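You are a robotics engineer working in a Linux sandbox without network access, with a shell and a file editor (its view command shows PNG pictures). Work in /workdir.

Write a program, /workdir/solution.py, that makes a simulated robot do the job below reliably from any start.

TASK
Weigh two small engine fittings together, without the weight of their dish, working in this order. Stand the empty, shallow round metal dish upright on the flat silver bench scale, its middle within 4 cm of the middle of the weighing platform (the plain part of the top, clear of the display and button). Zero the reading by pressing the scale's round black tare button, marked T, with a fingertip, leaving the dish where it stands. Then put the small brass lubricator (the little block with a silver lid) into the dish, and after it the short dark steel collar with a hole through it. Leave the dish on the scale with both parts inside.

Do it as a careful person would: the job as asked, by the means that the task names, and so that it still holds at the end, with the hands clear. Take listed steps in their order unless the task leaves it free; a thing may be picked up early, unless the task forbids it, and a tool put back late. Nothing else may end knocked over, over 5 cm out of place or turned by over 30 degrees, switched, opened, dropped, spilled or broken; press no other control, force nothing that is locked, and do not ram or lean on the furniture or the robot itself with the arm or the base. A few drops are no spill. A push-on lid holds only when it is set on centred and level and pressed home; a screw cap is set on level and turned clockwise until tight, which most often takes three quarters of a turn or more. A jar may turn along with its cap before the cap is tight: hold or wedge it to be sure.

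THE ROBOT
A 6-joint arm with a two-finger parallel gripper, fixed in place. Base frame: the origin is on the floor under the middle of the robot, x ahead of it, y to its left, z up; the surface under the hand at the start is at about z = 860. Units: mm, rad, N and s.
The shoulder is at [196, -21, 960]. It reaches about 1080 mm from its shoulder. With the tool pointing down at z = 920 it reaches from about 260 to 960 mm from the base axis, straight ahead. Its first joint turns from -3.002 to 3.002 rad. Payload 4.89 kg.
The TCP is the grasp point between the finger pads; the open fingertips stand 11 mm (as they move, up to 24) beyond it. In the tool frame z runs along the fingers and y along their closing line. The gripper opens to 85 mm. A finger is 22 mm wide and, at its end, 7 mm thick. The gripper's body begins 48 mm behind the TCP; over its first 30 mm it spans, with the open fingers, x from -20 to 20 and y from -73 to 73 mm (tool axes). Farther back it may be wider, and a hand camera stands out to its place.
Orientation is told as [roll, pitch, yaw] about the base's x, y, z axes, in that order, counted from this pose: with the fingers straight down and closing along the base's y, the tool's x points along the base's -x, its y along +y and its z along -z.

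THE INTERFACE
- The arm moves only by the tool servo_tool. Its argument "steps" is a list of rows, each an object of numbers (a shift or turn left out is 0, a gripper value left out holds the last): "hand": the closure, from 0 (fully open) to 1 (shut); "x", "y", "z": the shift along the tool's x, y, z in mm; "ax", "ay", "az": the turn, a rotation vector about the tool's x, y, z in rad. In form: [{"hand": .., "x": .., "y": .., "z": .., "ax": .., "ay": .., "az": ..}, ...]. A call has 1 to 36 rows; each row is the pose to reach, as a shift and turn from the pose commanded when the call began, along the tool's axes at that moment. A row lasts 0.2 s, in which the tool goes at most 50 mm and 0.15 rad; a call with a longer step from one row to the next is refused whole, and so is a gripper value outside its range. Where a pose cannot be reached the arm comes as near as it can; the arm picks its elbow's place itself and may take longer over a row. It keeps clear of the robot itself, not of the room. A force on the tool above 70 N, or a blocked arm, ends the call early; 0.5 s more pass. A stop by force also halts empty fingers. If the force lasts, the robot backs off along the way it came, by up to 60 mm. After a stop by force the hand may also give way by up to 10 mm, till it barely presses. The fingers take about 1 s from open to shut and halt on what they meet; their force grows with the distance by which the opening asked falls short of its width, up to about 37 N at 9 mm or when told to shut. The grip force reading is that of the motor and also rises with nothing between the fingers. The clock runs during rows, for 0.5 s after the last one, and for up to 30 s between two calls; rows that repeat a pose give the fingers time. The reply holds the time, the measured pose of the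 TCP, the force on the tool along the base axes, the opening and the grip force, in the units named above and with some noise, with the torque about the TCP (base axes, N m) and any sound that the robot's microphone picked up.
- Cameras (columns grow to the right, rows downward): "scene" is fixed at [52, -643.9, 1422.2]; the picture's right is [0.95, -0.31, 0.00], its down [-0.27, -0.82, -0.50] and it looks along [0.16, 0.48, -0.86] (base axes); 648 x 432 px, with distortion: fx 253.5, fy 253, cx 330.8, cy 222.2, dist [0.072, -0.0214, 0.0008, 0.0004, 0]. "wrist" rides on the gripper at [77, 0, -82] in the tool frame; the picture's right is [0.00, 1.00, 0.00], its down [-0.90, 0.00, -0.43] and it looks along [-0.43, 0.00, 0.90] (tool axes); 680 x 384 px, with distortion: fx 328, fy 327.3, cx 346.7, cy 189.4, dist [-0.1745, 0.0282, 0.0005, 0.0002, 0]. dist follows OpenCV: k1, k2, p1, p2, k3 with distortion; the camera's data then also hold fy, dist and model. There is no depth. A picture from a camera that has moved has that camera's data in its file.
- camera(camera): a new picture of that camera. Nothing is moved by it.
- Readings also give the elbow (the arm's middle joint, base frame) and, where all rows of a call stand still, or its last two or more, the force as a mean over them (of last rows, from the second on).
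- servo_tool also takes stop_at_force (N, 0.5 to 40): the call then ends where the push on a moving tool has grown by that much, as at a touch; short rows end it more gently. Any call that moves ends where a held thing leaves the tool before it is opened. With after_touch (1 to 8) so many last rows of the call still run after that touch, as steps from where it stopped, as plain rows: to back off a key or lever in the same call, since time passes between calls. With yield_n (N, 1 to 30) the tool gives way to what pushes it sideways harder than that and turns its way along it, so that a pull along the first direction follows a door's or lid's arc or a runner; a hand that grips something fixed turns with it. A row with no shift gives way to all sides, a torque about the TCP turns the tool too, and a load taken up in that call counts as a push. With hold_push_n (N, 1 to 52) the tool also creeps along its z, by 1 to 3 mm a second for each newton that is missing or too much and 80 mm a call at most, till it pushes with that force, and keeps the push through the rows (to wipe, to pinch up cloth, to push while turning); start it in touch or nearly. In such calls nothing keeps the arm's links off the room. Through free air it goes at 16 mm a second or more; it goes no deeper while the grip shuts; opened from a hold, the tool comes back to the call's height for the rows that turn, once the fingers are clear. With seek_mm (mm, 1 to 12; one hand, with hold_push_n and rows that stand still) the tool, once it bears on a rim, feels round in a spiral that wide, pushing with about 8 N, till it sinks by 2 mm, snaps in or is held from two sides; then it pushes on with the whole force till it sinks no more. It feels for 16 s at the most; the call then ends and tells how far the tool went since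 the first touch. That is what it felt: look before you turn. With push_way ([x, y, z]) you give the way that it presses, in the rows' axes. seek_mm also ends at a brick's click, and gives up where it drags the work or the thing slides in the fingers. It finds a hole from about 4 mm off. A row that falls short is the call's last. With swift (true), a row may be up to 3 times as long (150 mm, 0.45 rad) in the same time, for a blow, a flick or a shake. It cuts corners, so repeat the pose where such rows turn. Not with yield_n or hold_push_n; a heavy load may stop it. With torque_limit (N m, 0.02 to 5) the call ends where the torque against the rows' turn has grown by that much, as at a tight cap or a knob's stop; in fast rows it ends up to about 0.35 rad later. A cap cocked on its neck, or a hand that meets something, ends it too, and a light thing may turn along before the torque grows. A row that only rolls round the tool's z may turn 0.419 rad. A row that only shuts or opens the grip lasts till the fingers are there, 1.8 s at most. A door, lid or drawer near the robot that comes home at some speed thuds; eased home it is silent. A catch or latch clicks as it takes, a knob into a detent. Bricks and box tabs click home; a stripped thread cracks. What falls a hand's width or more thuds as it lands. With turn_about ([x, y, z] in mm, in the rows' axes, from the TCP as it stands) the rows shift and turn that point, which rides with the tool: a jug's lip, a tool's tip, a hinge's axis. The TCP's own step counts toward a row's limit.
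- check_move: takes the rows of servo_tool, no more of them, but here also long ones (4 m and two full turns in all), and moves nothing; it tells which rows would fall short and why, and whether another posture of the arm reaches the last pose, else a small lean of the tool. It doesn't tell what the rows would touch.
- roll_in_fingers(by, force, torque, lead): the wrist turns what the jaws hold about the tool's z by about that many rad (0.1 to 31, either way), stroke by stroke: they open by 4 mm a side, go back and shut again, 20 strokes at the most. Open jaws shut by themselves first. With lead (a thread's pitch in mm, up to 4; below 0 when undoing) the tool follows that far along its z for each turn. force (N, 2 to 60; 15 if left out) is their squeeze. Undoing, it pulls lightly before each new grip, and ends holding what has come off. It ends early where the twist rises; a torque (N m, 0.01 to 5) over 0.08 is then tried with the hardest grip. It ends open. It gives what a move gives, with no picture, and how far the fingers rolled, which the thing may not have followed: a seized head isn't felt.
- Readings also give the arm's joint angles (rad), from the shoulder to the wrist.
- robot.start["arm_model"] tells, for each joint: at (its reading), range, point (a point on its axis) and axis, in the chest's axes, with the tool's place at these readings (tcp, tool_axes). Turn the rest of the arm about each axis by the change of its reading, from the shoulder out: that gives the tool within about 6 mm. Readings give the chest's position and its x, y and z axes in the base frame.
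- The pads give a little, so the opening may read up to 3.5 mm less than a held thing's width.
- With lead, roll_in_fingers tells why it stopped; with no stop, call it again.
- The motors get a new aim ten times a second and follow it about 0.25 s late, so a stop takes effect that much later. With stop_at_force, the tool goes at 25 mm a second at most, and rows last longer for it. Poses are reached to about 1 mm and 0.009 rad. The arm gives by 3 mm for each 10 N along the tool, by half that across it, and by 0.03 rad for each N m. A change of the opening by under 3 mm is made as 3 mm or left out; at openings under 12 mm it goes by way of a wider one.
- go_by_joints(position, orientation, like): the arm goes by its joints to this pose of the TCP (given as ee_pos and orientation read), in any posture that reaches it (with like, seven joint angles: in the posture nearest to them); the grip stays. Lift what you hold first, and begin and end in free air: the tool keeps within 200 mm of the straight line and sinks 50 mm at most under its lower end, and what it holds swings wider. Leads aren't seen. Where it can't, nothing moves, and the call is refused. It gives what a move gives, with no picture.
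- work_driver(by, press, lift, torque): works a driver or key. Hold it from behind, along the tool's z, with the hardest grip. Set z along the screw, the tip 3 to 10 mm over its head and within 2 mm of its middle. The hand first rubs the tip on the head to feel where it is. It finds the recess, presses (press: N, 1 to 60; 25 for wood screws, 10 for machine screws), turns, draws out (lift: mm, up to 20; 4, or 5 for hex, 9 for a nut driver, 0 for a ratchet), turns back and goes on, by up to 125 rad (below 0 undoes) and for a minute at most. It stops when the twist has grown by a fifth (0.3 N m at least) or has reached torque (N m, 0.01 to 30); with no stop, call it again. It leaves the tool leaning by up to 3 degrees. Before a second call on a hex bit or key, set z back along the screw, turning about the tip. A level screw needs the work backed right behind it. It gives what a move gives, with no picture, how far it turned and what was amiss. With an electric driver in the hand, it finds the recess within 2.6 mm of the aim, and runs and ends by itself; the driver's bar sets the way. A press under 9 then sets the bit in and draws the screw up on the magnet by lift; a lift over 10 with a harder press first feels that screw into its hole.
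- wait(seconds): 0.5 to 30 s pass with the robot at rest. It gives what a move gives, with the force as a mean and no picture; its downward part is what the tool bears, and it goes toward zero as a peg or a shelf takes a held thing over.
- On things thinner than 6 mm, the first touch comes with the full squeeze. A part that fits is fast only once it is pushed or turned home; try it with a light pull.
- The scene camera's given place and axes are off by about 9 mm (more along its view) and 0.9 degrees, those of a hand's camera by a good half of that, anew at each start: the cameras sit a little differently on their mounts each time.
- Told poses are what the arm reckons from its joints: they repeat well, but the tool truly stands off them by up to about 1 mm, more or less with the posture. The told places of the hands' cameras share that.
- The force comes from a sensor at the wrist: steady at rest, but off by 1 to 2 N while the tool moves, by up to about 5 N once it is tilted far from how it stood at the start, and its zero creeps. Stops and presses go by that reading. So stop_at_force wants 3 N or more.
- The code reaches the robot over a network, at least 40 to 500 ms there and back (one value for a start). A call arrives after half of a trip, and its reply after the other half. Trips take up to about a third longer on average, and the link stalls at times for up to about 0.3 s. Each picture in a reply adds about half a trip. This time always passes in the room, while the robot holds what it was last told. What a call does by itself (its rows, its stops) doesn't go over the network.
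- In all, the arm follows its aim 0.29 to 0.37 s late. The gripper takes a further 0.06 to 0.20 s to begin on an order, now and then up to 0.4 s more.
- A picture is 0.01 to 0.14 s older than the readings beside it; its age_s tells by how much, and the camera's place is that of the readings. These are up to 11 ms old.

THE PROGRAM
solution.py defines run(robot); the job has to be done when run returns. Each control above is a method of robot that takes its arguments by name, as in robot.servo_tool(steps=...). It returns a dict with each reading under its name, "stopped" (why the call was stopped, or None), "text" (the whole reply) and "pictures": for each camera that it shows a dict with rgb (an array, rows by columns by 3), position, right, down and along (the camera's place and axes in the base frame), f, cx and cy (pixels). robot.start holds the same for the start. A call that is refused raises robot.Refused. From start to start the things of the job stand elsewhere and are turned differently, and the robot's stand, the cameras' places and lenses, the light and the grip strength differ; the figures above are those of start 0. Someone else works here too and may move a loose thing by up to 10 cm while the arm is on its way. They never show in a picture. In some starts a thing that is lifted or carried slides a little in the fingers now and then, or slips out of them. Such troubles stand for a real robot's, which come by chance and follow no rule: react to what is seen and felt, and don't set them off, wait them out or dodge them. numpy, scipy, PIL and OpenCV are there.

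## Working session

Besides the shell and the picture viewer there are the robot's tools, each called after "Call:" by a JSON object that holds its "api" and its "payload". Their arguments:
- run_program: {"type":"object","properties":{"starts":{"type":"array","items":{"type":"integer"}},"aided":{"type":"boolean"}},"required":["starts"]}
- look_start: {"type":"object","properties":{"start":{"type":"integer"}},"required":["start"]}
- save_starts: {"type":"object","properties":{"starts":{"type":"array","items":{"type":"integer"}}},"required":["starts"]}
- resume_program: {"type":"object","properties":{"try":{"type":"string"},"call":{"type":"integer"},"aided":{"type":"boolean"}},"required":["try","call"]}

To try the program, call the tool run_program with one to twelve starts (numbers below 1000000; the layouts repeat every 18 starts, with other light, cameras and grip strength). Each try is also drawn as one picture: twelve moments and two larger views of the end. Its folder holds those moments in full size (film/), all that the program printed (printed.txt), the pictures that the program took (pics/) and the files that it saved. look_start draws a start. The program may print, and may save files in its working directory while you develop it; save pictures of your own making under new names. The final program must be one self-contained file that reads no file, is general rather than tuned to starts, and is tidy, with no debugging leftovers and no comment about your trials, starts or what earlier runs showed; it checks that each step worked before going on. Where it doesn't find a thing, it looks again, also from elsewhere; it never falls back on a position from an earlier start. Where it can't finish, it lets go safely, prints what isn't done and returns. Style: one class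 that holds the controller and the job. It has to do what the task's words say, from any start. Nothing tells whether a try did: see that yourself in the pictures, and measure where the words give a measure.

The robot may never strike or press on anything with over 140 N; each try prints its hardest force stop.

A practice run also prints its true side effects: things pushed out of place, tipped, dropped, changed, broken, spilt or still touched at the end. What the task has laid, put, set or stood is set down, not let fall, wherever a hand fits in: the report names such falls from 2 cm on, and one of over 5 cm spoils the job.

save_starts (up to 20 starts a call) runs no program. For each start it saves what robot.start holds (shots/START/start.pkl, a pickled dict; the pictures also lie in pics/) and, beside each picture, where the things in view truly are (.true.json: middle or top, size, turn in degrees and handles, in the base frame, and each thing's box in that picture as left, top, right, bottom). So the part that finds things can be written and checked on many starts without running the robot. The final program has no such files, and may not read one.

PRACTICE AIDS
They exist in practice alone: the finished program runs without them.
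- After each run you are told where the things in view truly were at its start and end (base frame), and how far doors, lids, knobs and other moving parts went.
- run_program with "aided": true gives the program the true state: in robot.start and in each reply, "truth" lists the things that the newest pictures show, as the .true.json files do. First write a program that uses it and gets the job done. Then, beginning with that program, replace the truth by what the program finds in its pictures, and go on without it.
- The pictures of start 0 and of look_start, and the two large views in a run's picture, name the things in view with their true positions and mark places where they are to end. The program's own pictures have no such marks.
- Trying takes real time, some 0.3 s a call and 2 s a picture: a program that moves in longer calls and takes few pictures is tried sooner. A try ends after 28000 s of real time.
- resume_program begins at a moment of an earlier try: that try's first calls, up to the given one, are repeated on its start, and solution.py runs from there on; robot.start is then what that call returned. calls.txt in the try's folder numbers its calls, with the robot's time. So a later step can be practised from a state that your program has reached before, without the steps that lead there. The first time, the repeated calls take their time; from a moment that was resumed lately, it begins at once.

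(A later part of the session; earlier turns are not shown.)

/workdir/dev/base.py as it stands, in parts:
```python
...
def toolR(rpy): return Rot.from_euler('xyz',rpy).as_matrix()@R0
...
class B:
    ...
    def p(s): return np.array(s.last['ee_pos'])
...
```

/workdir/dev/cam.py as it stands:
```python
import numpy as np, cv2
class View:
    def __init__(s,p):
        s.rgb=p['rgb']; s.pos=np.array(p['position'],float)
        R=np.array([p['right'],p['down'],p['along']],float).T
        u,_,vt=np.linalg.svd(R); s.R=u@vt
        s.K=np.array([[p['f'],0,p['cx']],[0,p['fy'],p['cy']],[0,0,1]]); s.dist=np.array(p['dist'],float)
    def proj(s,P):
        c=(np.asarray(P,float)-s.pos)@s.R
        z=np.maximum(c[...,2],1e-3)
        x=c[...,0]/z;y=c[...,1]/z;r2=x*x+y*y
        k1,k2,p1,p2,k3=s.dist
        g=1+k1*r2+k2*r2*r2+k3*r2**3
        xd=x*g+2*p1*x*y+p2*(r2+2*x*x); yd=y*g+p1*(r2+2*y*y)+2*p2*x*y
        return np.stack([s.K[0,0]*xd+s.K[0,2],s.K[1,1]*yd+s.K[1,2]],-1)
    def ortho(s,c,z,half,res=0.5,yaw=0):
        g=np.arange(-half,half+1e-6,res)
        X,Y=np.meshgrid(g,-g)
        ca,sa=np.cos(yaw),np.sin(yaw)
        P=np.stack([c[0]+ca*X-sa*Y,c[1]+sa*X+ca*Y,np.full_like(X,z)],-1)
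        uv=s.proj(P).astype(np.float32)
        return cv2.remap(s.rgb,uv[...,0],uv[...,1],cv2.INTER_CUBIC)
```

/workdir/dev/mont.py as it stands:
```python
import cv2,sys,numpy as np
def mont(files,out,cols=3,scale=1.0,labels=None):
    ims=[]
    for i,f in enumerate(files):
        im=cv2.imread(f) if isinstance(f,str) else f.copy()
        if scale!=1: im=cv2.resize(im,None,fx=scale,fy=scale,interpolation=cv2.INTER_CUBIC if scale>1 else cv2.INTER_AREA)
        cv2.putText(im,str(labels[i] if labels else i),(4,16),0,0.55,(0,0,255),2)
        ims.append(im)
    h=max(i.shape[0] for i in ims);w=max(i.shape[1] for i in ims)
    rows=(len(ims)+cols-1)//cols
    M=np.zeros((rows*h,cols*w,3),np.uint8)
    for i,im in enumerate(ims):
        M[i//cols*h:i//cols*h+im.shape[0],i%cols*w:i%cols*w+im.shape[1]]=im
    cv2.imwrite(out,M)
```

View /workdir/dev/a.png

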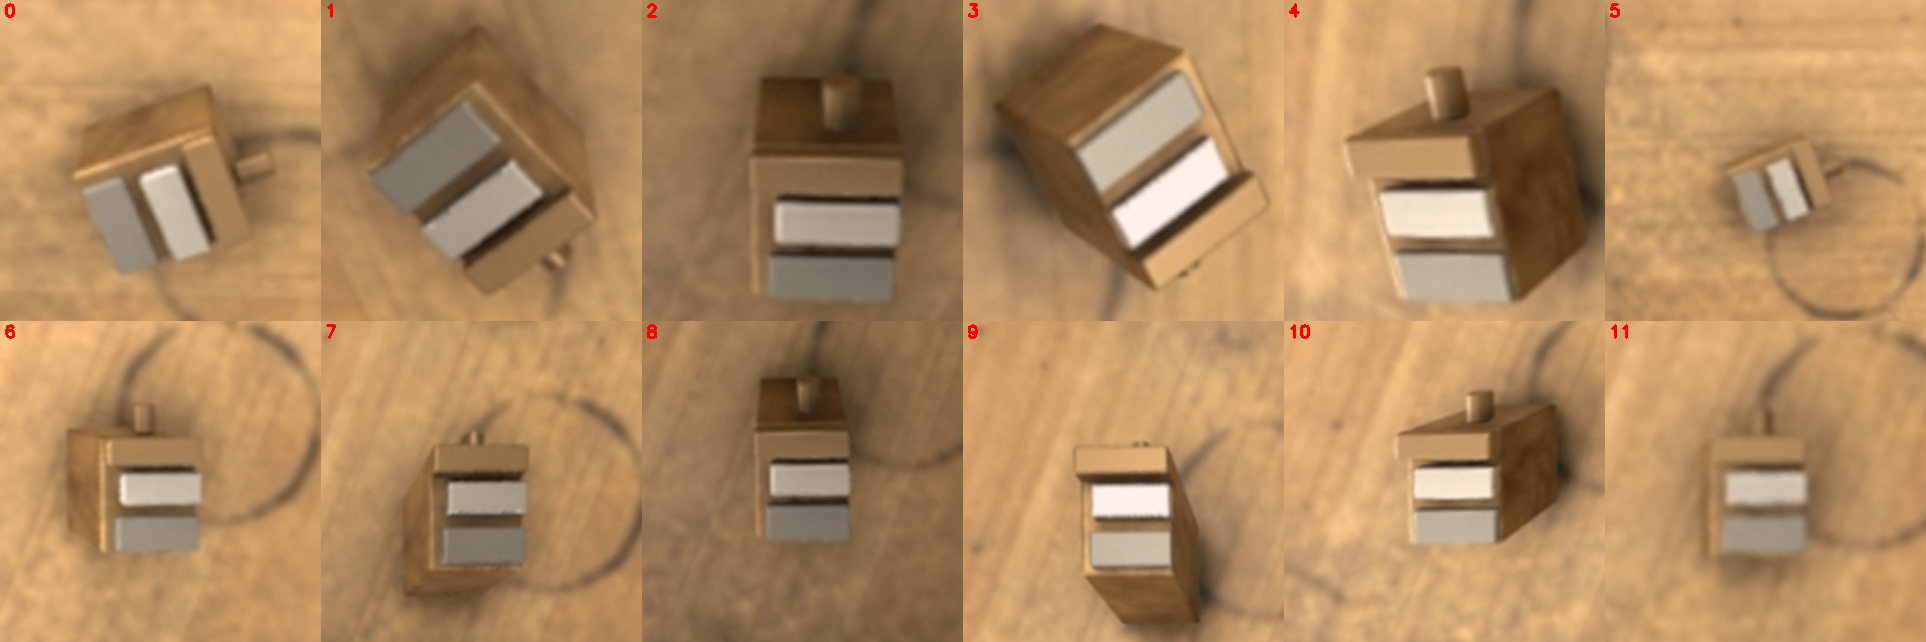

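```bash
cd /workdir/dev; cat > calib.py <<'E'
import numpy as np, cv2, pickle, sys, time
from scipy.optimize import least_squares
from scipy.spatial.transform import Rotation as Rot
from cam import View
L=pickle.load(open(sys.argv[1],'rb'))
V=[View(l['pic']) for l in L if l['tag']!='scene']
sift=cv2.SIFT_create(1500,contrastThreshold=0.01)
F=[]
t=time.time()
for v in V:
    g=cv2.cvtColor(v.rgb,cv2.COLOR_RGB2GRAY)
    k,d=sift.detectAndCompute(g,None)
    uv=np.array([p.pt for p in k])
    n=cv2.undistortPointsIter(uv[:,None],v.K,v.dist,None,None,(3,30,1e-7))[:,0] if hasattr(cv2,'undistortPointsIter') else cv2.undistortPoints(uv[:,None],v.K,v.dist)[:,0]
    F.append((np.c_[n,np.ones(len(n))],d))
def hit(v,n,x,z=860):
    R=v.R@Rot.from_rotvec(x[3:6]).as_matrix(); p=v.pos+v.R@x[:3]
    r=n@R.T
    return p[:2]+r[:,:2]*((z-p[2])/r[:,2])[:,None]
M=[]
for i in range(len(V)):
  for j in range(i):
    m=cv2.BFMatcher().knnMatch(F[i][1],F[j][1],k=2)
    m=[a for a,b in m if a.distance<0.75*b.distance]
    if len(m)<5: continue
    a=F[i][0][[q.queryIdx for q in m]]; b=F[j][0][[q.trainIdx for q in m]]
    d=np.linalg.norm(hit(V[i],a,np.zeros(6))-hit(V[j],b,np.zeros(6)),axis=1)
    ok=d<25
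    if ok.sum()>5: M.append((i,j,a[ok],b[ok]))
print(time.time()-t,len(M),sum(len(m[2]) for m in M))
def res(x,M): return np.concatenate([(hit(V[i],a,x)-hit(V[j],b,x)).ravel() for i,j,a,b in M]+[x[:3]/5,x[3:]/0.01])
for n in (2,3,4,5,7,10,15):
    MM=[m for m in M if m[0]<n]
    x=np.zeros(6)
    for fs in (4,1): x=least_squares(res,x,args=(MM,),loss='cauchy',f_scale=fs,x_scale=[1,1,1,.003,.003,.003]).x
    print(n,np.round(x[:3],2),np.round(np.degrees(x[3:]),3),np.median(np.abs(res(x,MM))),np.median(np.abs(res(x,M))),np.median(np.abs(res(0*x,M))))
E
python3 -c "import cv2,scipy,numpy;print(cv2.__version__,scipy.__version__,numpy.__version__)"; python3 calib.py ../runs/004_start2/log.pkl
python3 - <<'E'
import pickle,cv2,numpy as np
from cam import View
from base import toolR
from mont import mont
L=pickle.load(open('../runs/004_start2/log.pkl','rb'))
ims=[]
for l,tcp,o in ((L[14],[368.3,-650.0,950.7],[0.005,-0.004,-0.96]),(L[13],[479.7,-682.9,1028.4],[0.0,0.005,-0.962])):
    v=View(l['pic']); R=toolR(o)
    y=np.arange(-80,80,0.2); z=np.arange(40,-60,-0.2)
    Y,Z=np.meshgrid(y,z); P=np.stack([np.full_like(Y,11),Y,Z],-1)@R.T+tcp
    uv=v.proj(P).astype(np.float32)
    im=cv2.remap(v.rgb,uv[...,0],uv[...,1],cv2.INTER_CUBIC)[:,:,::-1]
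    im=(255*(im/255.)**0.6).astype(np.uint8)
    for k in range(0,800,50): cv2.line(im,(k,0),(k,500),(0,255,0),1)
    for k in range(0,500,50): cv2.line(im,(0,k),(800,k),(0,255,0),1); cv2.putText(im,str(40-k//5),(30,k-2),0,0.4,(0,0,255))
    ims.append(im)
mont(ims,'a.png',cols=2)
E
```

```text
4.12.0 1.16.1 2.3.5
2.4870455265045166 77 7916
2 [   9.94 -500.09  105.12] [ 1.618 -5.341  0.01 ] 0.2158195920780095 143.60917142954995 1.1740704390756491
3 [10.61  3.41 -0.47] [ 0.007  0.155 -0.779] 0.2596123722827315 2.181305568328497 1.1740704390756491
4 [21.23  1.28 -0.25] [ 0.029  0.691 -1.895] 0.255668614277468 3.909787785789945 1.1740704390756491
5 [10.78  1.09 -0.07] [ 0.029  0.147 -0.768] 0.2461792504168585 2.0635069105430546 1.1740704390756491
7 [ 1.31  2.26 -0.23] [ 0.012 -0.264  0.214] 0.2810457933804855 0.24293803117340929 1.1740704390756491
10 [ 1.31  2.28 -0.14] [ 0.033 -0.256  0.206] 0.23371566129935673 0.23843604386291872 1.1740704390756491
15 [ 1.33  2.18 -0.23] [ 0.011 -0.263  0.205] 0.23528683808717687 0.23528683808717687 1.1740704390756491
```

View /workdir/dev/a.png

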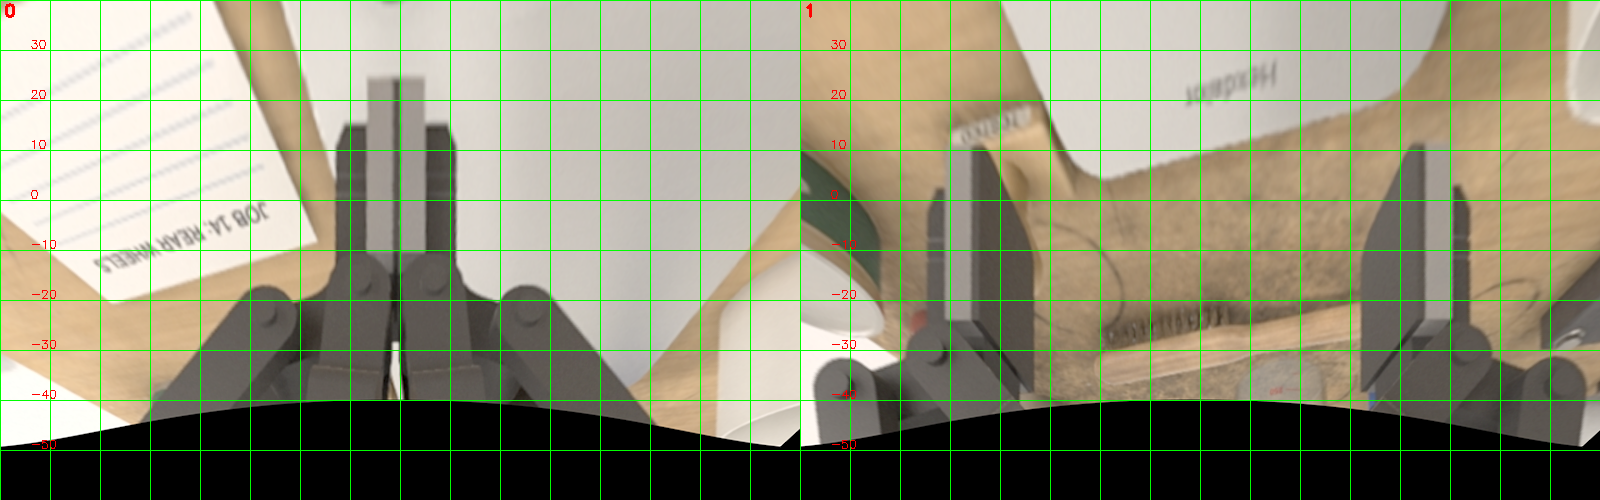

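```bash
cd /workdir; cat > dev/base.py <<'E'
import pickle, time
import numpy as np
from scipy.spatial.transform import Rotation as Rot
R0=np.diag([-1.,1,-1])
def toolR(rpy): return Rot.from_euler('xyz',rpy).as_matrix()@R0
def down(yaw,pitch=0): return Rot.from_euler('xyz',[0,pitch,yaw]).as_matrix()@R0
def wrap(a): return (a+np.pi)%(2*np.pi)-np.pi
def uv(a): return np.array([np.cos(a),np.sin(a)])
def az(p): return np.arctan2(p[1],p[0])
class B:
    def __init__(s,robot):
        s.r=robot; s.last=robot.start; s.log=[]; s.truth={}; s.note(robot.start)
        s.log.append(dict(tag='start',pic=robot.start['pictures']['wrist'],state={k:v for k,v in s.last.items() if k not in('pictures','truth')},truth=dict(s.truth),seen=list(s.truth)))
    def note(s,r):
        if 'ee_pos' in r: s.last=r
        for t in r.get('truth',[]) or []:
            o=s.truth.get(t['name'])
            if o and 'centre' in t and np.linalg.norm(np.subtract(o['centre'],t['centre']))>3: print('   TRUTH moved',t['name'],o['centre'],'->',t['centre'],t.get('tilt'),t.get('yaw'))
            s.truth[t['name']]=t
        return r
    @property
    def p(s): return np.array(s.last['ee_pos'])
    @property
    def R(s): return toolR(s.last['orientation'])
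    @property
    def yaw(s): return s.last['orientation'][2]
    def move(s,p,yaw=None,hand=None,step=45,hold=1,**kw):
        y0=s.yaw; yaw=y0 if yaw is None else yaw
        p=np.array(p,float); p0=s.p; R=s.R
        n=int(max(1,np.ceil(np.linalg.norm(p-p0)/step),np.ceil(abs(yaw-y0)/0.135)))
        rows=[]
        for i in range(1,n+1):
            d=R.T@(p-p0)*i/n; w=Rot.from_matrix(R.T@down(y0+(yaw-y0)*i/n)).as_rotvec()
            row=dict(zip(('x','y','z','ax','ay','az'),map(float,np.r_[d,w])))
            if hand is not None: row['hand']=float(hand)
            rows.append(row)
        rows+= [rows[-1]]*hold
        r=s.note(s.r.servo_tool(steps=rows[:36],**kw))
        print('move',np.round(p,1),round(yaw,2),'->',r['ee_pos'],r['orientation'],'F',r['contact_force'],'w',r['grip_width'],r['grip_force'],'t',r['time_s'],r['stopped'])
        return r
    def grip(s,h,n=2):
        r=s.note(s.r.servo_tool(steps=[{'hand':float(h)}]*n))
        print('grip',h,r['ee_pos'],'F',r['contact_force'],'w',r['grip_width'],r['grip_force'],'t',r['time_s'],r['stopped'])
        return r
    def pic(s,tag,cam='wrist'):
        r=s.note(s.r.camera(camera=cam))
        s.log.append(dict(tag=tag,pic=r['pictures'][cam],state={k:v for k,v in s.last.items() if k not in('pictures','truth')},truth=dict(s.truth),seen=[t['name'] for t in r.get('truth',[])]))
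        return r
    def save(s): pickle.dump(s.log,open('log.pkl','wb'))
E
cat dev/base.py > solution.py; cat >> solution.py <<'E'
DISH,LUB,COL='weighing dish','brass lubricator','dark spacer collar'
def H(w): return 1-w/85.
class J(B):
    def c(s,n): return np.array(s.truth[n]['centre'])
    def near(s,yaw,p,period):
        return az(p)+(yaw-az(p)+period/2)%period-period/2
    def pick(s,n):
        for attempt in range(4):
            c=s.c(n); a=az(c)
            s.move(np.r_[s.p[:2],max(s.p[2],1000)],hold=0)
            s.move(np.r_[c[:2]+20*uv(a),1000],a,hand=0); s.pic('look '+n)
            if np.linalg.norm(s.c(n)-c)>3: continue
            others=[s.c(k)[:2] for k in (DISH,LUB,COL,'sponge','ink pad') if k!=n and k in s.truth]
            if n==DISH:
                opts=[(a,c[:2]+44*uv(a+sg*np.pi/2)) for sg in (1,-1)]
                yaw,g=max(opts,key=lambda o:min(np.linalg.norm(o[1]-q) for q in others)); w=30; z=895-20+24
            elif n==LUB:
                y=np.radians(s.truth[n]['yaw'])+np.pi/2
                yaw=s.near(y,c,np.pi); g=c[:2]-5*uv(y); w=44; z=860+7+22.5
            else:
                yaw=max(a+np.radians([0,30,-30,60,-60,90]),key=lambda y:min(np.linalg.norm(c[:2]+sg*30*uv(y+np.pi/2)-q) for q in others for sg in (1,-1))); g=c[:2]; w=46; z=860+6+22.5
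            s.move(np.r_[g,950],yaw); s.pic('hover '+n)
            if np.linalg.norm(s.c(n)-c)>3: continue
            s.grip(H(w))
            r=s.move(np.r_[g,z],yaw,step=10,stop_at_force=8); s.pic('down '+n)
            r=s.grip(1,3)
            off=c[:2]-g
            s.off=Rot.from_euler('z',-yaw).apply(np.r_[off,0])[:2]; s.drop=s.p[2]-860
            s.oyaw=np.radians(s.truth[n]['yaw'])+np.pi/2-yaw
            r=s.move(np.r_[g,z+65],step=20); s.pic('lifted '+n)
            if r['stopped']: print(r['text'])
            if s.c(n)[2]>c[2]+30: return True
            s.grip(0)
        return False
    def place(s,n,xy,yaw,floor,opening):
        g=xy-Rot.from_euler('z',yaw).apply(np.r_[s.off,0])[:2]
        z=s.p[2]
        sa=np.radians(s.truth['bench scale pan']['yaw'])
        via=np.array(s.truth['bench scale pan']['top'][:2])+230*uv(sa-np.pi/2)
        for q,y in ((via,yaw),(g,yaw)):
            r=s.move(np.r_[q,z],y,step=35); s.pic('carry '+n)
            if r['stopped']:
                print(r['text']); s.note(s.r.wait(seconds=1)); s.pic('lost '+n); s.grip(0); s.move(np.r_[s.p[:2],1100]); s.pic('lost '+n); return False
        r=s.move(np.r_[g,floor+s.drop+14],step=8,stop_at_force=5,hold=0)
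        if not r['stopped']: r=s.move(np.r_[g,floor+s.drop-6],step=1.2,stop_at_force=4,hold=0)
        print('touch at',s.p[2]-s.drop, r['text'][:300])
        s.pic('set '+n)
        s.grip(H(opening)); s.pic('released '+n)
        s.move(np.r_[s.p[:2],970],step=15)
        return True
    def lookscale(s,tag):
        c=np.array(s.truth['bench scale pan']['top']); a=az(c)
        s.move(np.r_[s.p[:2],max(s.p[2],1000)],hold=0)
        s.move(np.r_[c[:2]-50*uv(a),1040],a,hand=0); s.pic(tag)
    def job(s):
        for r,a,z in ((480,-58,1150),(480,-35,1150),(480,-12,1150),(680,-12,1110),(680,-32,1110),(680,-52,1110)):
            a=np.radians(a); s.move(np.r_[r*uv(a),z],a); s.pic('survey')
        s.lookscale('scale empty')
        for k in range(3):
            if not s.pick(DISH): return
            c=np.array(s.truth['bench scale pan']['top'])
            if s.place(DISH,c[:2],az(c),878,20): break
        s.lookscale('scale dish')
        b=s.c('bench scale tare button')
        s.move(np.r_[b[:2],950],az(b),hand=1,hold=4); s.pic('button')
        s.move(np.r_[b[:2],881+24+6],step=10,stop_at_force=5,hold=0)
        r=s.move(np.r_[b[:2],881+24-10],step=1,stop_at_force=8,hold=0); print(r['text']); s.pic('pressed'); print(s.truth['bench scale tare button'])
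        s.move(np.r_[b[:2],950],step=20); s.pic('button after')
        s.lookscale('scale tared')
        for n in (LUB,COL):
            for k in range(3):
                if not s.pick(n): return
                d=s.c(DISH)[:2]; yaw=az(d)
                if n==LUB: way=uv(yaw+s.oyaw); xy=d+19*way; w=32
                else: xy=d-20*way; w=36
                if s.place(n,xy,yaw,879.5,w): break
            s.lookscale('scale '+n)
def run(robot):
    j=J(robot)
    try: j.job()
    finally: j.save()
E
```

```text
(no output)
```

Call:
{"api": "run_program", "payload": {"starts": [0], "aided": true}}

```text
start 0: the program ran to its end; ended at 179 s after 121 calls; force stops 0; side effects: none; picture: runs/005_start0/film.png
truly, at the start (base frame, mm): weighing dish middle [478.0, -156.0, 878.0], turned 22.0 degrees; bench scale pan top [532.0, -650.0, 878.0], turned -132.0 degrees; bench scale tare button middle [418.0, -621.0, 879.0], slid to -0.0 (shut 0.0, open 2.0); brass lubricator middle [644.0, -186.0, 875.0], turned -105.0 degrees; dark spacer collar middle [597.0, -209.0, 871.0], turned -31.0 degrees; vice jaw middle [88.0, -532.0, 930.0], slid to 0.0 (shut 0.0, open 80.0); vice screw bar middle [32.0, -482.0, 906.0], turned to 0.0 degrees (shut 0.0, open 200.0); ink pad middle [362.0, -483.0, 868.0], turned -132.0 degrees
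truly, at the end (base frame, mm): weighing dish middle [533.0, -647.0, 896.0], turned -10.0 degrees; bench scale pan top [532.0, -650.0, 878.0], turned -132.0 degrees; bench scale tare button middle [418.0, -621.0, 879.0], slid to -0.0 (shut 0.0, open 2.0); brass lubricator middle [545.0, -663.0, 897.0], turned -141.0 degrees; dark spacer collar middle [520.0, -632.0, 893.0], turned -1.0 degrees; bench scale middle [518.0, -638.0, 869.0], turned -132.0 degrees; pot of small nuts middle [657.0, -575.0, 898.0], turned -132.0 degrees; rubber stamp middle [512.0, -794.0, 899.0], turned -132.0 degrees; job card middle [367.0, -731.0, 861.0], turned -129.0 degrees; sponge middle [604.0, -432.0, 876.0]; ink pad middle [362.0, -483.0, 868.0], turned -132.0 degrees; wire brush middle [678.0, -789.0, 880.0], turned -128.0 degrees; grease tin lid middle [411.0, -891.0, 913.0], turned -112.0 degrees; grease tin middle [411.0, -891.0, 888.0], turned -112.0 degrees; gauge lifting knob middle [854.0, -544.0, 1041.0], slid to -0.0 (shut 0.0, open 24.0); water jug middle [777.0, -845.0, 932.0], turned -132.0 degrees
truly, parts that move: bench scale tare button slides from 0 (shut) to 2 (open) mm: -0 at the start, -0 to 1.4 on the way, -0 at the end; vice jaw slides from 0 (shut) to 80 (open) mm: 0 at the start, 0 to 0 on the way, 0 at the end; vice screw bar turns from 0 (shut) to 200 (open) degrees: 0 at the start, 0 to 0 on the way, 0 at the end; mesh rig crank turns from 0 (shut) to 360 (open) degrees: 0 at the start, 0 to 0 on the way, 0 at the end; test pump lever turns from 0 (shut) to 40 (open) degrees: -0 at the start, -0 to -0 on the way, -0 at the end; pump ram slides from 0 (shut) to 32 (open) mm: 0 at the start, 0 to 0 on the way, 0 at the end; gauge lifting knob slides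 from 0 (shut) to 24 (open) mm: -0 at the start, -0 to -0 on the way, -0 at the end; let-off valve turns from 0 (shut) to 90 (open) degrees: 0 at the start, 0 to 0 on the way, 0 at the end
8] F [0.1, 0.5, 0.1] w 85.2 0.0 t 145.5 None
move [ 597. -209.  950.] -1.38 -> [597.2, -208.8, 949.8] [0.002, 0.002, -1.384] F [1.0, -0.4, 0.0] w 85.2 0.2 t 148.6 None
grip 0.45882352941176474 [597.2, -208.8, 949.9] F [0.8, -0.2, 0.0] w 46.3 0.2 t 150.9 None
move [ 597.  -209.   888.5] -1.38 -> [596.9, -209.0, 888.5] [-0.009, -0.002, -1.382] F [0.8, -0.5, 0.0] w 46.3 0.0 t 154.5 None
grip 1 [596.9, -209.0, 888.6] F [1.0, -0.2, 0.0] w 28.1 37.2 t 157.0 None
   TRUTH moved dark spacer collar [597.0, -209.0, 872.0] -> [597.0, -209.0, 937.0] 1 -31.0
move [ 597.  -209.   953.5] -1.39 -> [596.4, -209.8, 953.5] [0.002, 0.002, -1.389] F [0.6, -0.4, -1.2] w 28.1 36.7 t 158.9 None
   TRUTH moved dark spacer collar [597.0, -209.0, 937.0] -> [361.0, -496.0, 936.0] 1 -2.0
move [ 361.1 -496.1  953.5] -0.88 -> [361.3, -496.4, 953.1] [0.005, -0.002, -0.885] F [0.5, 0.1, -0.9] w 28.1 36.8 t 162.6 None
   TRUTH moved dark spacer collar [362.0, -496.0, 936.0] -> [523.0, -632.0, 937.0] 0 -1.0
move [ 521.3 -633.6  953.5] -0.88 -> [522.5, -632.2, 953.7] [-0.003, -0.002, -0.876] F [0.8, -0.5, -0.7] w 28.1 37.2 t 165.5 None
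   TRUTH moved dark spacer collar [523.0, -632.0, 937.0] -> [521.0, -634.0, 905.0] 0 -1.0
move [ 521.3 -633.6  922.1] -0.88 -> [521.0, -634.1, 922.2] [-0.003, -0.002, -0.876] F [0.9, 0.1, -0.4] w 28.1 36.6 t 168.1 None
   TRUTH moved dark spacer collar [521.0, -634.0, 905.0] -> [521.0, -633.0, 894.0] 1 -1.0
move [ 521.3 -633.6  902.1] -0.88 -> [521.1, -633.5, 910.8] [0.003, 0.003, -0.876] F [0.6, -0.1, 0.4] w 28.1 37.1 t 171.5 stopped in row 14: the force on the tool changed by as much as was asked; the commanded pose now lies on the row's line, as far along as the tool got
touch at 882.1999999999999 time_s: 171.5
ee_pos: [521.1, -633.5, 910.8]
orientation: [0.003, 0.003, -0.876]
contact_force: [0.6, -0.1, 0.4]
moment: [-0.03, 0.07, 0.0]
grip_width: 28.1
grip_force: 37.1
joint angles: [-1.114, 0.773, 0.0, 1.084, 1.854, 1.569, -0.239]
elbow: [196.9, -262.8, 1264.0]
joints allow a turn about the t
grip 0.5764705882352941 [521.2, -633.6, 910.9] F [0.9, -0.5, 0.3] w 35.5 0.0 t 173.4 None
move [ 521.2 -633.6  970. ] -0.88 -> [521.0, -633.7, 969.5] [0.003, 0.003, -0.876] F [0.5, -0.6, -0.2] w 36.0 0.0 t 175.7 None
move [ 521.  -633.7 1000. ] -0.88 -> [521.5, -632.9, 1000.3] [-0.004, -0.002, -0.876] F [0.7, 0.0, -0.4] w 36.0 0.1 t 176.8 None
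move [ 500.3 -611.3 1040. ] -0.88 -> [500.4, -611.6, 1039.9] [-0.004, 0.0, -0.885] F [1.0, -0.2, -0.3] w 85.2 0.1 t 178.4 None
```

```bash
cd /workdir; grep -v -E "^(joint|elbow|chest|ee_pos|orient|grip_|contact|moment)" runs/005_start0/printed.txt | cut -c1-210 | sed -n 7,75p; cd dev; python3 -c "
from mont import *
import pickle
L=pickle.load(open('../runs/005_start0/log.pkl','rb'))[7:]
mont([l['pic']['rgb'][:,:,::-1] for l in L],'a.png',cols=5,scale=0.55,labels=[l['tag'] for l in L])
"
```

```text
move [ 419.  -535.3 1108.7] -0.91 -> [419.2, -535.1, 1108.9] [-0.003, 0.001, -0.909] F [0.3, 0.2, -0.2] w 85.2 0.1 t 17.0 None
move [ 500.3 -611.3 1040. ] -0.88 -> [500.2, -611.5, 1039.8] [0.002, 0.0, -0.887] F [0.8, 0.6, -0.4] w 85.2 0.1 t 18.7 None
move [ 500.2 -611.5 1039.8] -0.89 -> [500.1, -611.3, 1040.1] [0.002, -0.002, -0.887] F [0.9, 0.3, 0.0] w 85.2 0.0 t 20.2 None
move [ 497.  -162.2 1000. ] -0.32 -> [495.5, -162.4, 999.7] [-0.002, 0.007, -0.314] F [0.2, -0.3, -0.8] w 85.2 0.0 t 23.5 None
move [ 491.7 -114.2  950. ] -0.32 -> [492.1, -113.7, 949.9] [-0.003, -0.002, -0.316] F [0.9, 0.2, -0.5] w 85.2 0.0 t 25.4 None
grip 0.6470588235294117 [492.1, -113.9, 950.1] F [1.1, 0.0, -0.8] w 30.0 0.0 t 27.9 None
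move [ 491.7 -114.2  899. ] -0.32 -> [491.2, -114.7, 899.1] [0.005, -0.002, -0.316] F [0.5, -0.2, -0.2] w 30.0 0.1 t 31.1 None
grip 1 [491.5, -115.1, 901.4] F [0.8, 0.1, 5.2] w 6.0 35.1 t 33.6 None
   TRUTH moved weighing dish [479.0, -154.0, 879.0] -> [478.0, -152.0, 937.0] 5 22.0
move [ 491.7 -114.2  964. ] -0.32 -> [491.2, -114.4, 962.0] [0.016, 0.005, -0.314] F [0.8, 0.6, -0.8] w 5.5 34.8 t 35.5 None
   TRUTH moved weighing dish [479.0, -152.0, 937.0] -> [330.0, -522.0, 938.0] 4 -11.0
move [ 361.1 -496.1  962. ] -0.88 -> [361.2, -496.0, 962.5] [-0.002, -0.005, -0.885] F [0.4, 0.1, -0.2] w 5.5 34.9 t 39.5 None
   TRUTH moved weighing dish [330.0, -522.0, 938.0] -> [535.0, -647.0, 937.0] 5 -11.0
move [ 566.  -622.1  962. ] -0.88 -> [566.3, -621.4, 961.9] [0.002, 0.007, -0.885] F [0.4, 0.3, -0.7] w 5.5 34.8 t 42.4 None
   TRUTH moved weighing dish [535.0, -647.0, 937.0] -> [535.0, -649.0, 909.0] 4 -11.0
move [ 566.  -622.1  933.4] -0.89 -> [566.5, -622.8, 933.8] [-0.002, -0.005, -0.885] F [0.6, -0.1, -0.6] w 5.5 34.4 t 44.8 None
   TRUTH moved weighing dish [535.0, -649.0, 909.0] -> [535.0, -649.0, 898.0] 4 -11.0
move [ 566.  -622.1  913.4] -0.89 -> [566.0, -622.9, 922.3] [-0.001, 0.0, -0.885] F [0.4, 0.2, 1.1] w 5.5 34.3 t 48.2 stopped in row 14: the force on the tool changed by as much as was asked; the commanded pose
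touch at 880.9 time_s: 48.2
grip 0.7647058823529411 [565.9, -622.9, 922.4] F [0.6, 0.2, 0.3] w 19.9 0.0 t 50.1 None
move [ 565.9 -622.9  970. ] -0.89 -> [566.1, -622.0, 969.9] [-0.001, 0.0, -0.885] F [0.4, -0.1, 0.0] w 19.9 0.1 t 52.4 None
move [ 566.1 -622.  1000. ] -0.89 -> [566.1, -622.0, 999.2] [0.003, 0.001, -0.885] F [0.4, 0.5, -0.2] w 19.9 0.1 t 53.5 None
move [ 500.3 -611.3 1040. ] -0.88 -> [500.0, -612.1, 1040.5] [-0.001, 0.002, -0.885] F [1.0, 0.6, -0.2] w 85.2 0.1 t 55.1 None
move [ 418. -621.  950.] -0.98 -> [418.4, -621.0, 950.2] [-0.004, -0.004, -0.977] F [1.0, 0.6, 0.0] w 0.0 27.0 t 57.7 None
move [ 418. -621.  911.] -0.98 -> [417.4, -620.6, 910.7] [0.004, 0.002, -0.977] F [0.2, 0.0, 0.3] w 0.0 27.2 t 60.6 None
move [ 418. -621.  895.] -0.98 -> [418.0, -621.0, 903.2] [0.004, 0.002, -0.977] F [0.7, -0.4, 2.6] w 0.0 27.0 t 64.3 stopped in row 15: the force on the tool changed by as much as was asked; the commanded pose 
time_s: 64.3
heard: click
stopped in row 15: the force on the tool changed by as much as was asked; the commanded pose now lies on the row's line, as far along as the tool got
{'name': 'bench scale tare button', 'centre': [418.0, -621.0, 878.0], 'handles': [[418.0, -621.0, 879.0]], 'moves': 'slides', 'axis': [0.0, 0.0, -1.0], 'now': 1.4, 'shut_open': [0.0, 2.0]}
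move [ 418. -621.  950.] -0.98 -> [418.3, -620.6, 949.3] [-0.003, -0.004, -0.977] F [0.5, 0.1, -0.2] w 0.0 28.0 t 66.4 None
move [ 418.3 -620.6 1000. ] -0.98 -> [418.2, -620.8, 1000.3] [0.003, 0.002, -0.978] F [0.2, 0.0, -0.6] w 0.0 26.7 t 68.1 None
move [ 500.3 -611.3 1040. ] -0.88 -> [500.9, -611.0, 1039.3] [-0.002, 0.005, -0.883] F [0.1, -0.6, 0.1] w 84.7 0.1 t 69.8 None
move [ 500.9 -611.  1039.3] -0.88 -> [500.8, -610.9, 1039.1] [-0.004, -0.007, -0.885] F [0.0, -0.1, 0.0] w 84.7 0.1 t 71.3 None
move [ 663.2 -191.5 1000. ] -0.28 -> [662.4, -190.9, 1001.3] [0.004, 0.006, -0.281] F [0.6, -0.3, 0.4] w 84.7 0.0 t 74.7 None
move [ 639.2 -184.7  950. ] -0.26 -> [640.0, -185.1, 950.4] [0.0, -0.003, -0.262] F [1.2, 0.1, 0.3] w 84.7 0.1 t 76.6 None
grip 0.48235294117647054 [640.1, -185.1, 950.5] F [1.3, 0.0, 0.2] w 44.9 0.1 t 78.8 None
move [ 639.2 -184.7  889.5] -0.26 -> [639.1, -184.7, 889.3] [0.0, -0.003, -0.262] F [0.7, -0.3, -0.5] w 44.9 0.1 t 82.4 None
grip 1 [639.1, -184.7, 889.4] F [0.3, 0.0, -0.2] w 24.0 36.7 t 84.9 None
move [ 639.2 -184.7  954.5] -0.26 -> [639.3, -184.7, 954.4] [0.0, 0.004, -0.262] F [0.7, 0.0, -0.6] w 0.0 28.1 t 86.5 stopped in row 5: the held thing left the tool; the commanded pose is now the measured one
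time_s: 86.5
stopped in row 5: the held thing left the tool; the commanded pose is now the measured one
grip 0 [639.3, -184.7, 954.5] F [1.0, -0.2, -0.5] w 85.2 0.1 t 89.3 None
move [ 639.3 -184.7 1000. ] -0.26 -> [639.1, -184.4, 1000.0] [0.0, 0.0, -0.262] F [0.7, 0.5, 0.4] w 85.2 0.0 t 90.6 None
move [ 663.2 -191.5 1000. ] -0.28 -> [663.4, -191.5, 1000.0] [0.0, 0.002, -0.28] F [0.6, -0.4, 0.1] w 85.2 0.1 t 92.0 None
move [ 639.2 -184.7  950. ] -0.26 -> [639.6, -184.8, 949.9] [0.0, 0.0, -0.262] F [0.3, -0.1, 0.4] w 85.2 0.1 t 93.9 None
grip 0.48235294117647054 [639.6, -184.8, 949.9] F [0.4, 0.0, 0.2] w 44.4 0.1 t 96.3 None
move [ 639.2 -184.7  889.5] -0.26 -> [639.2, -184.7, 889.6] [0.0, -0.007, -0.262] F [0.5, 0.1, 0.0] w 44.4 0.0 t 99.9 None
grip 1 [639.2, -184.6, 889.7] F [0.9, 0.2, -0.2] w 24.0 37.3 t 102.4 None
   TRUTH moved brass lubricator [644.0, -186.0, 875.0] -> [638.0, -190.0, 875.0] 0 -108.0
move [ 639.2 -184.7  954.5] -0.26 -> [639.0, -184.9, 954.1] [0.0, 0.0, -0.261] F [1.4, -0.3, -0.4] w 0.0 21.9 t 104.0 stopped in row 5: the held thing left the tool; the commanded pose is now the measured one
time_s: 104.0
stopped in row 5: the held thing left the tool; the commanded pose is now the measured one
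grip 0 [639.1, -185.1, 954.1] F [1.1, -0.1, -0.6] w 85.2 0.0 t 106.9 None
move [ 639.1 -185.1 1000. ] -0.26 -> [639.2, -185.1, 999.7] [0.0, 0.0, -0.261] F [1.0, 0.2, -0.1] w 85.2 0.0 t 108.2 None
move [ 657.2 -195.7 1000. ] -0.29 -> [657.4, -195.3, 999.8] [0.0, 0.002, -0.288] F [0.3, 0.5, -0.1] w 85.2 0.0 t 109.6 None
move [ 633.2 -188.5  950. ] -0.31 -> [633.1, -188.9, 950.1] [0.002, -0.005, -0.318] F [0.9, -0.5, 0.4] w 85.2 0.0 t 111.5 None
grip 0.48235294117647054 [633.1, -188.8, 950.2] F [0.4, -0.6, 0.2] w 44.4 0.1 t 113.8 None
move [ 633.2 -188.5  889.5] -0.31 -> [632.5, -188.8, 890.1] [0.002, 0.003, -0.318] F [0.6, -0.2, 0.1] w 44.4 0.1 t 117.3 None
grip 1 [632.5, -188.7, 890.1] F [0.5, -0.2, 0.0] w 24.0 36.5 t 119.8 None
   TRUTH moved brass lubricator [638.0, -190.0, 875.0] -> [639.0, -189.0, 939.0] 0 -108.0
move [ 633.2 -188.5  954.5] -0.31 -> [633.1, -187.9, 953.9] [0.002, 0.003, -0.31] F [0.6, -0.3, -0.8] w 24.0 36.4 t 121.8 None
   TRUTH moved brass lubricator [639.0, -189.0, 939.0] -> [365.0, -500.0, 938.0] 1 -141.0
move [ 361.1 -496.1  953.9] -0.88 -> [360.8, -495.7, 955.8] [-0.007, -0.007, -0.883] F [1.2, 0.1, -1.0] w 24.0 36.9 t 125.7 None
   TRUTH moved brass lubricator [365.0, -500.0, 938.0] -> [547.0, -664.0, 933.0] 1 -141.0
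move [ 542.9 -659.8  953.9] -0.88 -> [542.8, -659.6, 953.6] [0.005, 0.002, -0.883] F [0.2, 0.1, -0.7] w 24.0 36.7 t 128.8 None
   TRUTH moved brass lubricator [547.0, -664.0, 933.0] -> [547.0, -664.0, 903.0] 1 -141.0
move [ 542.9 -659.8  923.6] -0.88 -> [542.8, -659.7, 923.8] [-0.003, -0.003, -0.883] F [-0.3, -0.2, -0.7] w 24.0 36.9 t 131.2 None
   TRUTH moved brass lubricator [547.0, -664.0, 903.0] -> [547.0, -664.0, 897.0] 1 -141.0
```

View /workdir/dev/a.png

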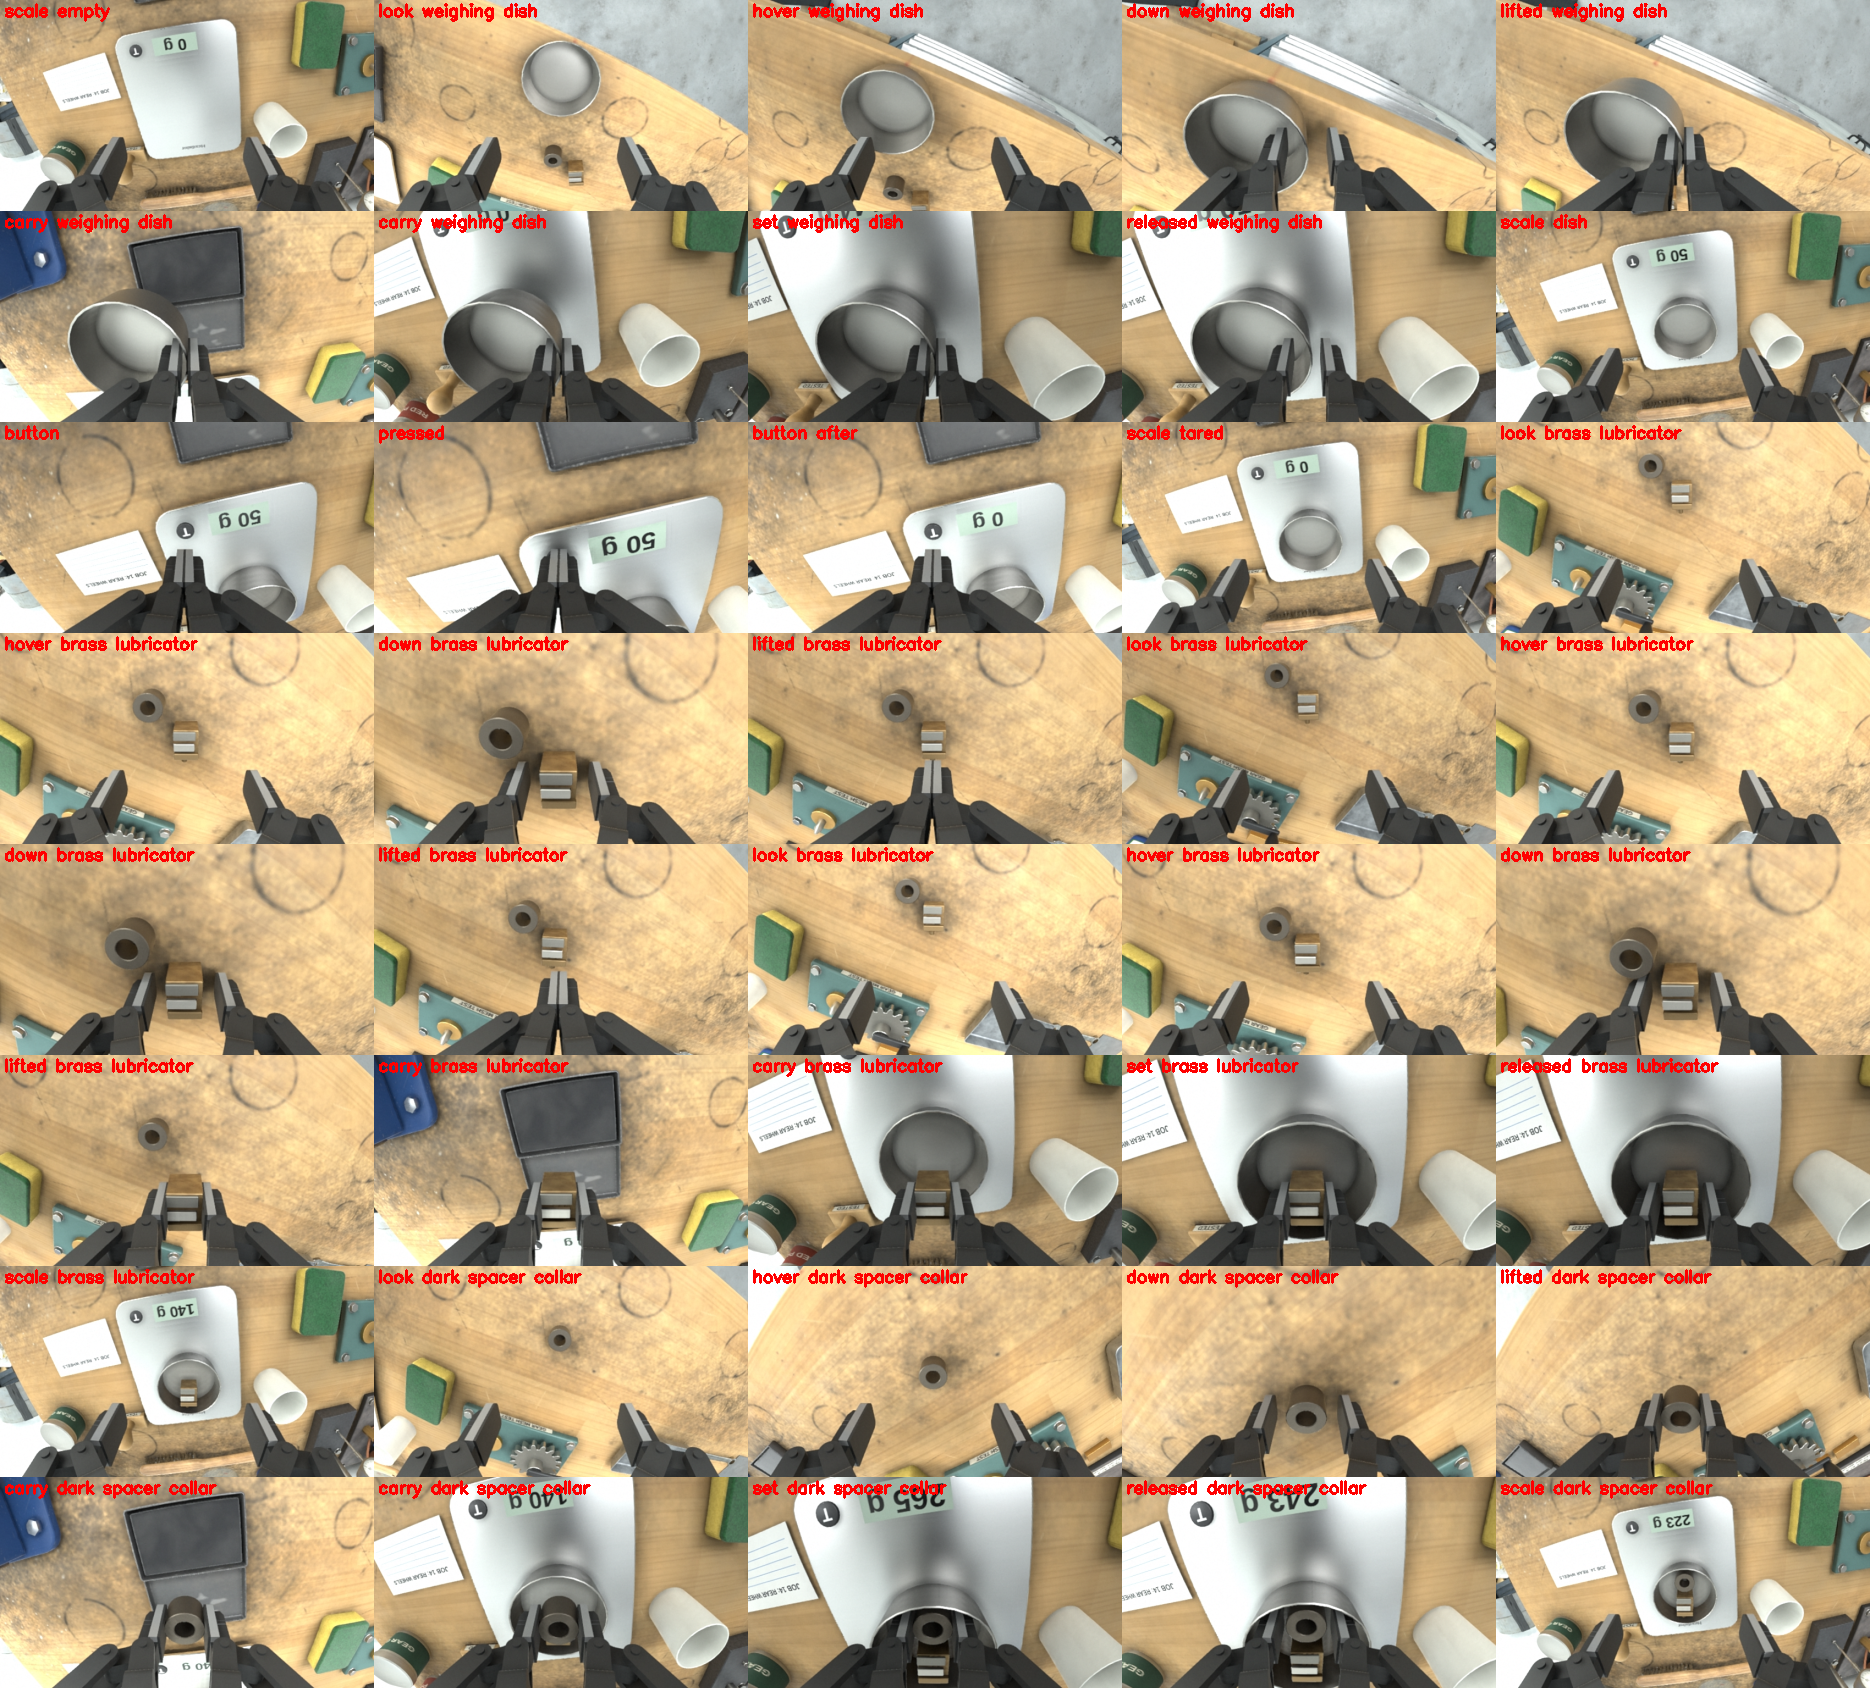

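```bash
cd /workdir; python3 - <<'E'
t=open('solution.py').read()
t=t.replace("import pickle, time\n","import pickle, time, builtins\nLOGF=open('trace.txt','w')\ndef print(*a): builtins.print(*a,file=LOGF,flush=True)\n")
t=t.replace("def down(yaw,pitch=0): return Rot.from_euler('xyz',[0,pitch,yaw]).as_matrix()@R0","def down(yaw,roll=0): return Rot.from_euler('xyz',[roll,0,yaw]).as_matrix()@R0")
t=t.replace("s.r=robot;","s.roll=0; s.r=robot;")
t=t.replace("down(y0+(yaw-y0)*i/n)","down(y0+(yaw-y0)*i/n,s.roll)").replace("abs(yaw-y0)/0.135","abs(yaw-y0)/0.11")
t=t.replace("c[:2]+44*uv(a+sg*np.pi/2)) for sg in (1,-1)]","c[:2]+42.5*uv(a+sg*np.pi/2),sg) for sg in (1,-1)]").replace("yaw,g=max(opts","yaw,g,sg=max(opts").replace("w=30; z=895-20+24","w=30; z=895-20+24; s.roll=-sg*0.085")
t=t.replace("            c=s.c(n); a=az(c)\n","            c=s.c(n); a=az(c); s.roll=0\n").replace("        s.move(np.r_[s.p[:2],970],step=15)\n","        s.move(np.r_[s.p[:2],970],step=15); s.roll=0\n")
t=t.replace("s.pic('down '+n)","pass").replace("; s.pic('released '+n)","").replace("        s.pic('set '+n)\n","").replace("s.pic('pressed'); ","").replace("r['text'][:300]","''")
t=t.replace("879.5","882").replace("range(4)","range(6)")
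open('solution.py','w').write(t)
E
```

```text
(no output)
```

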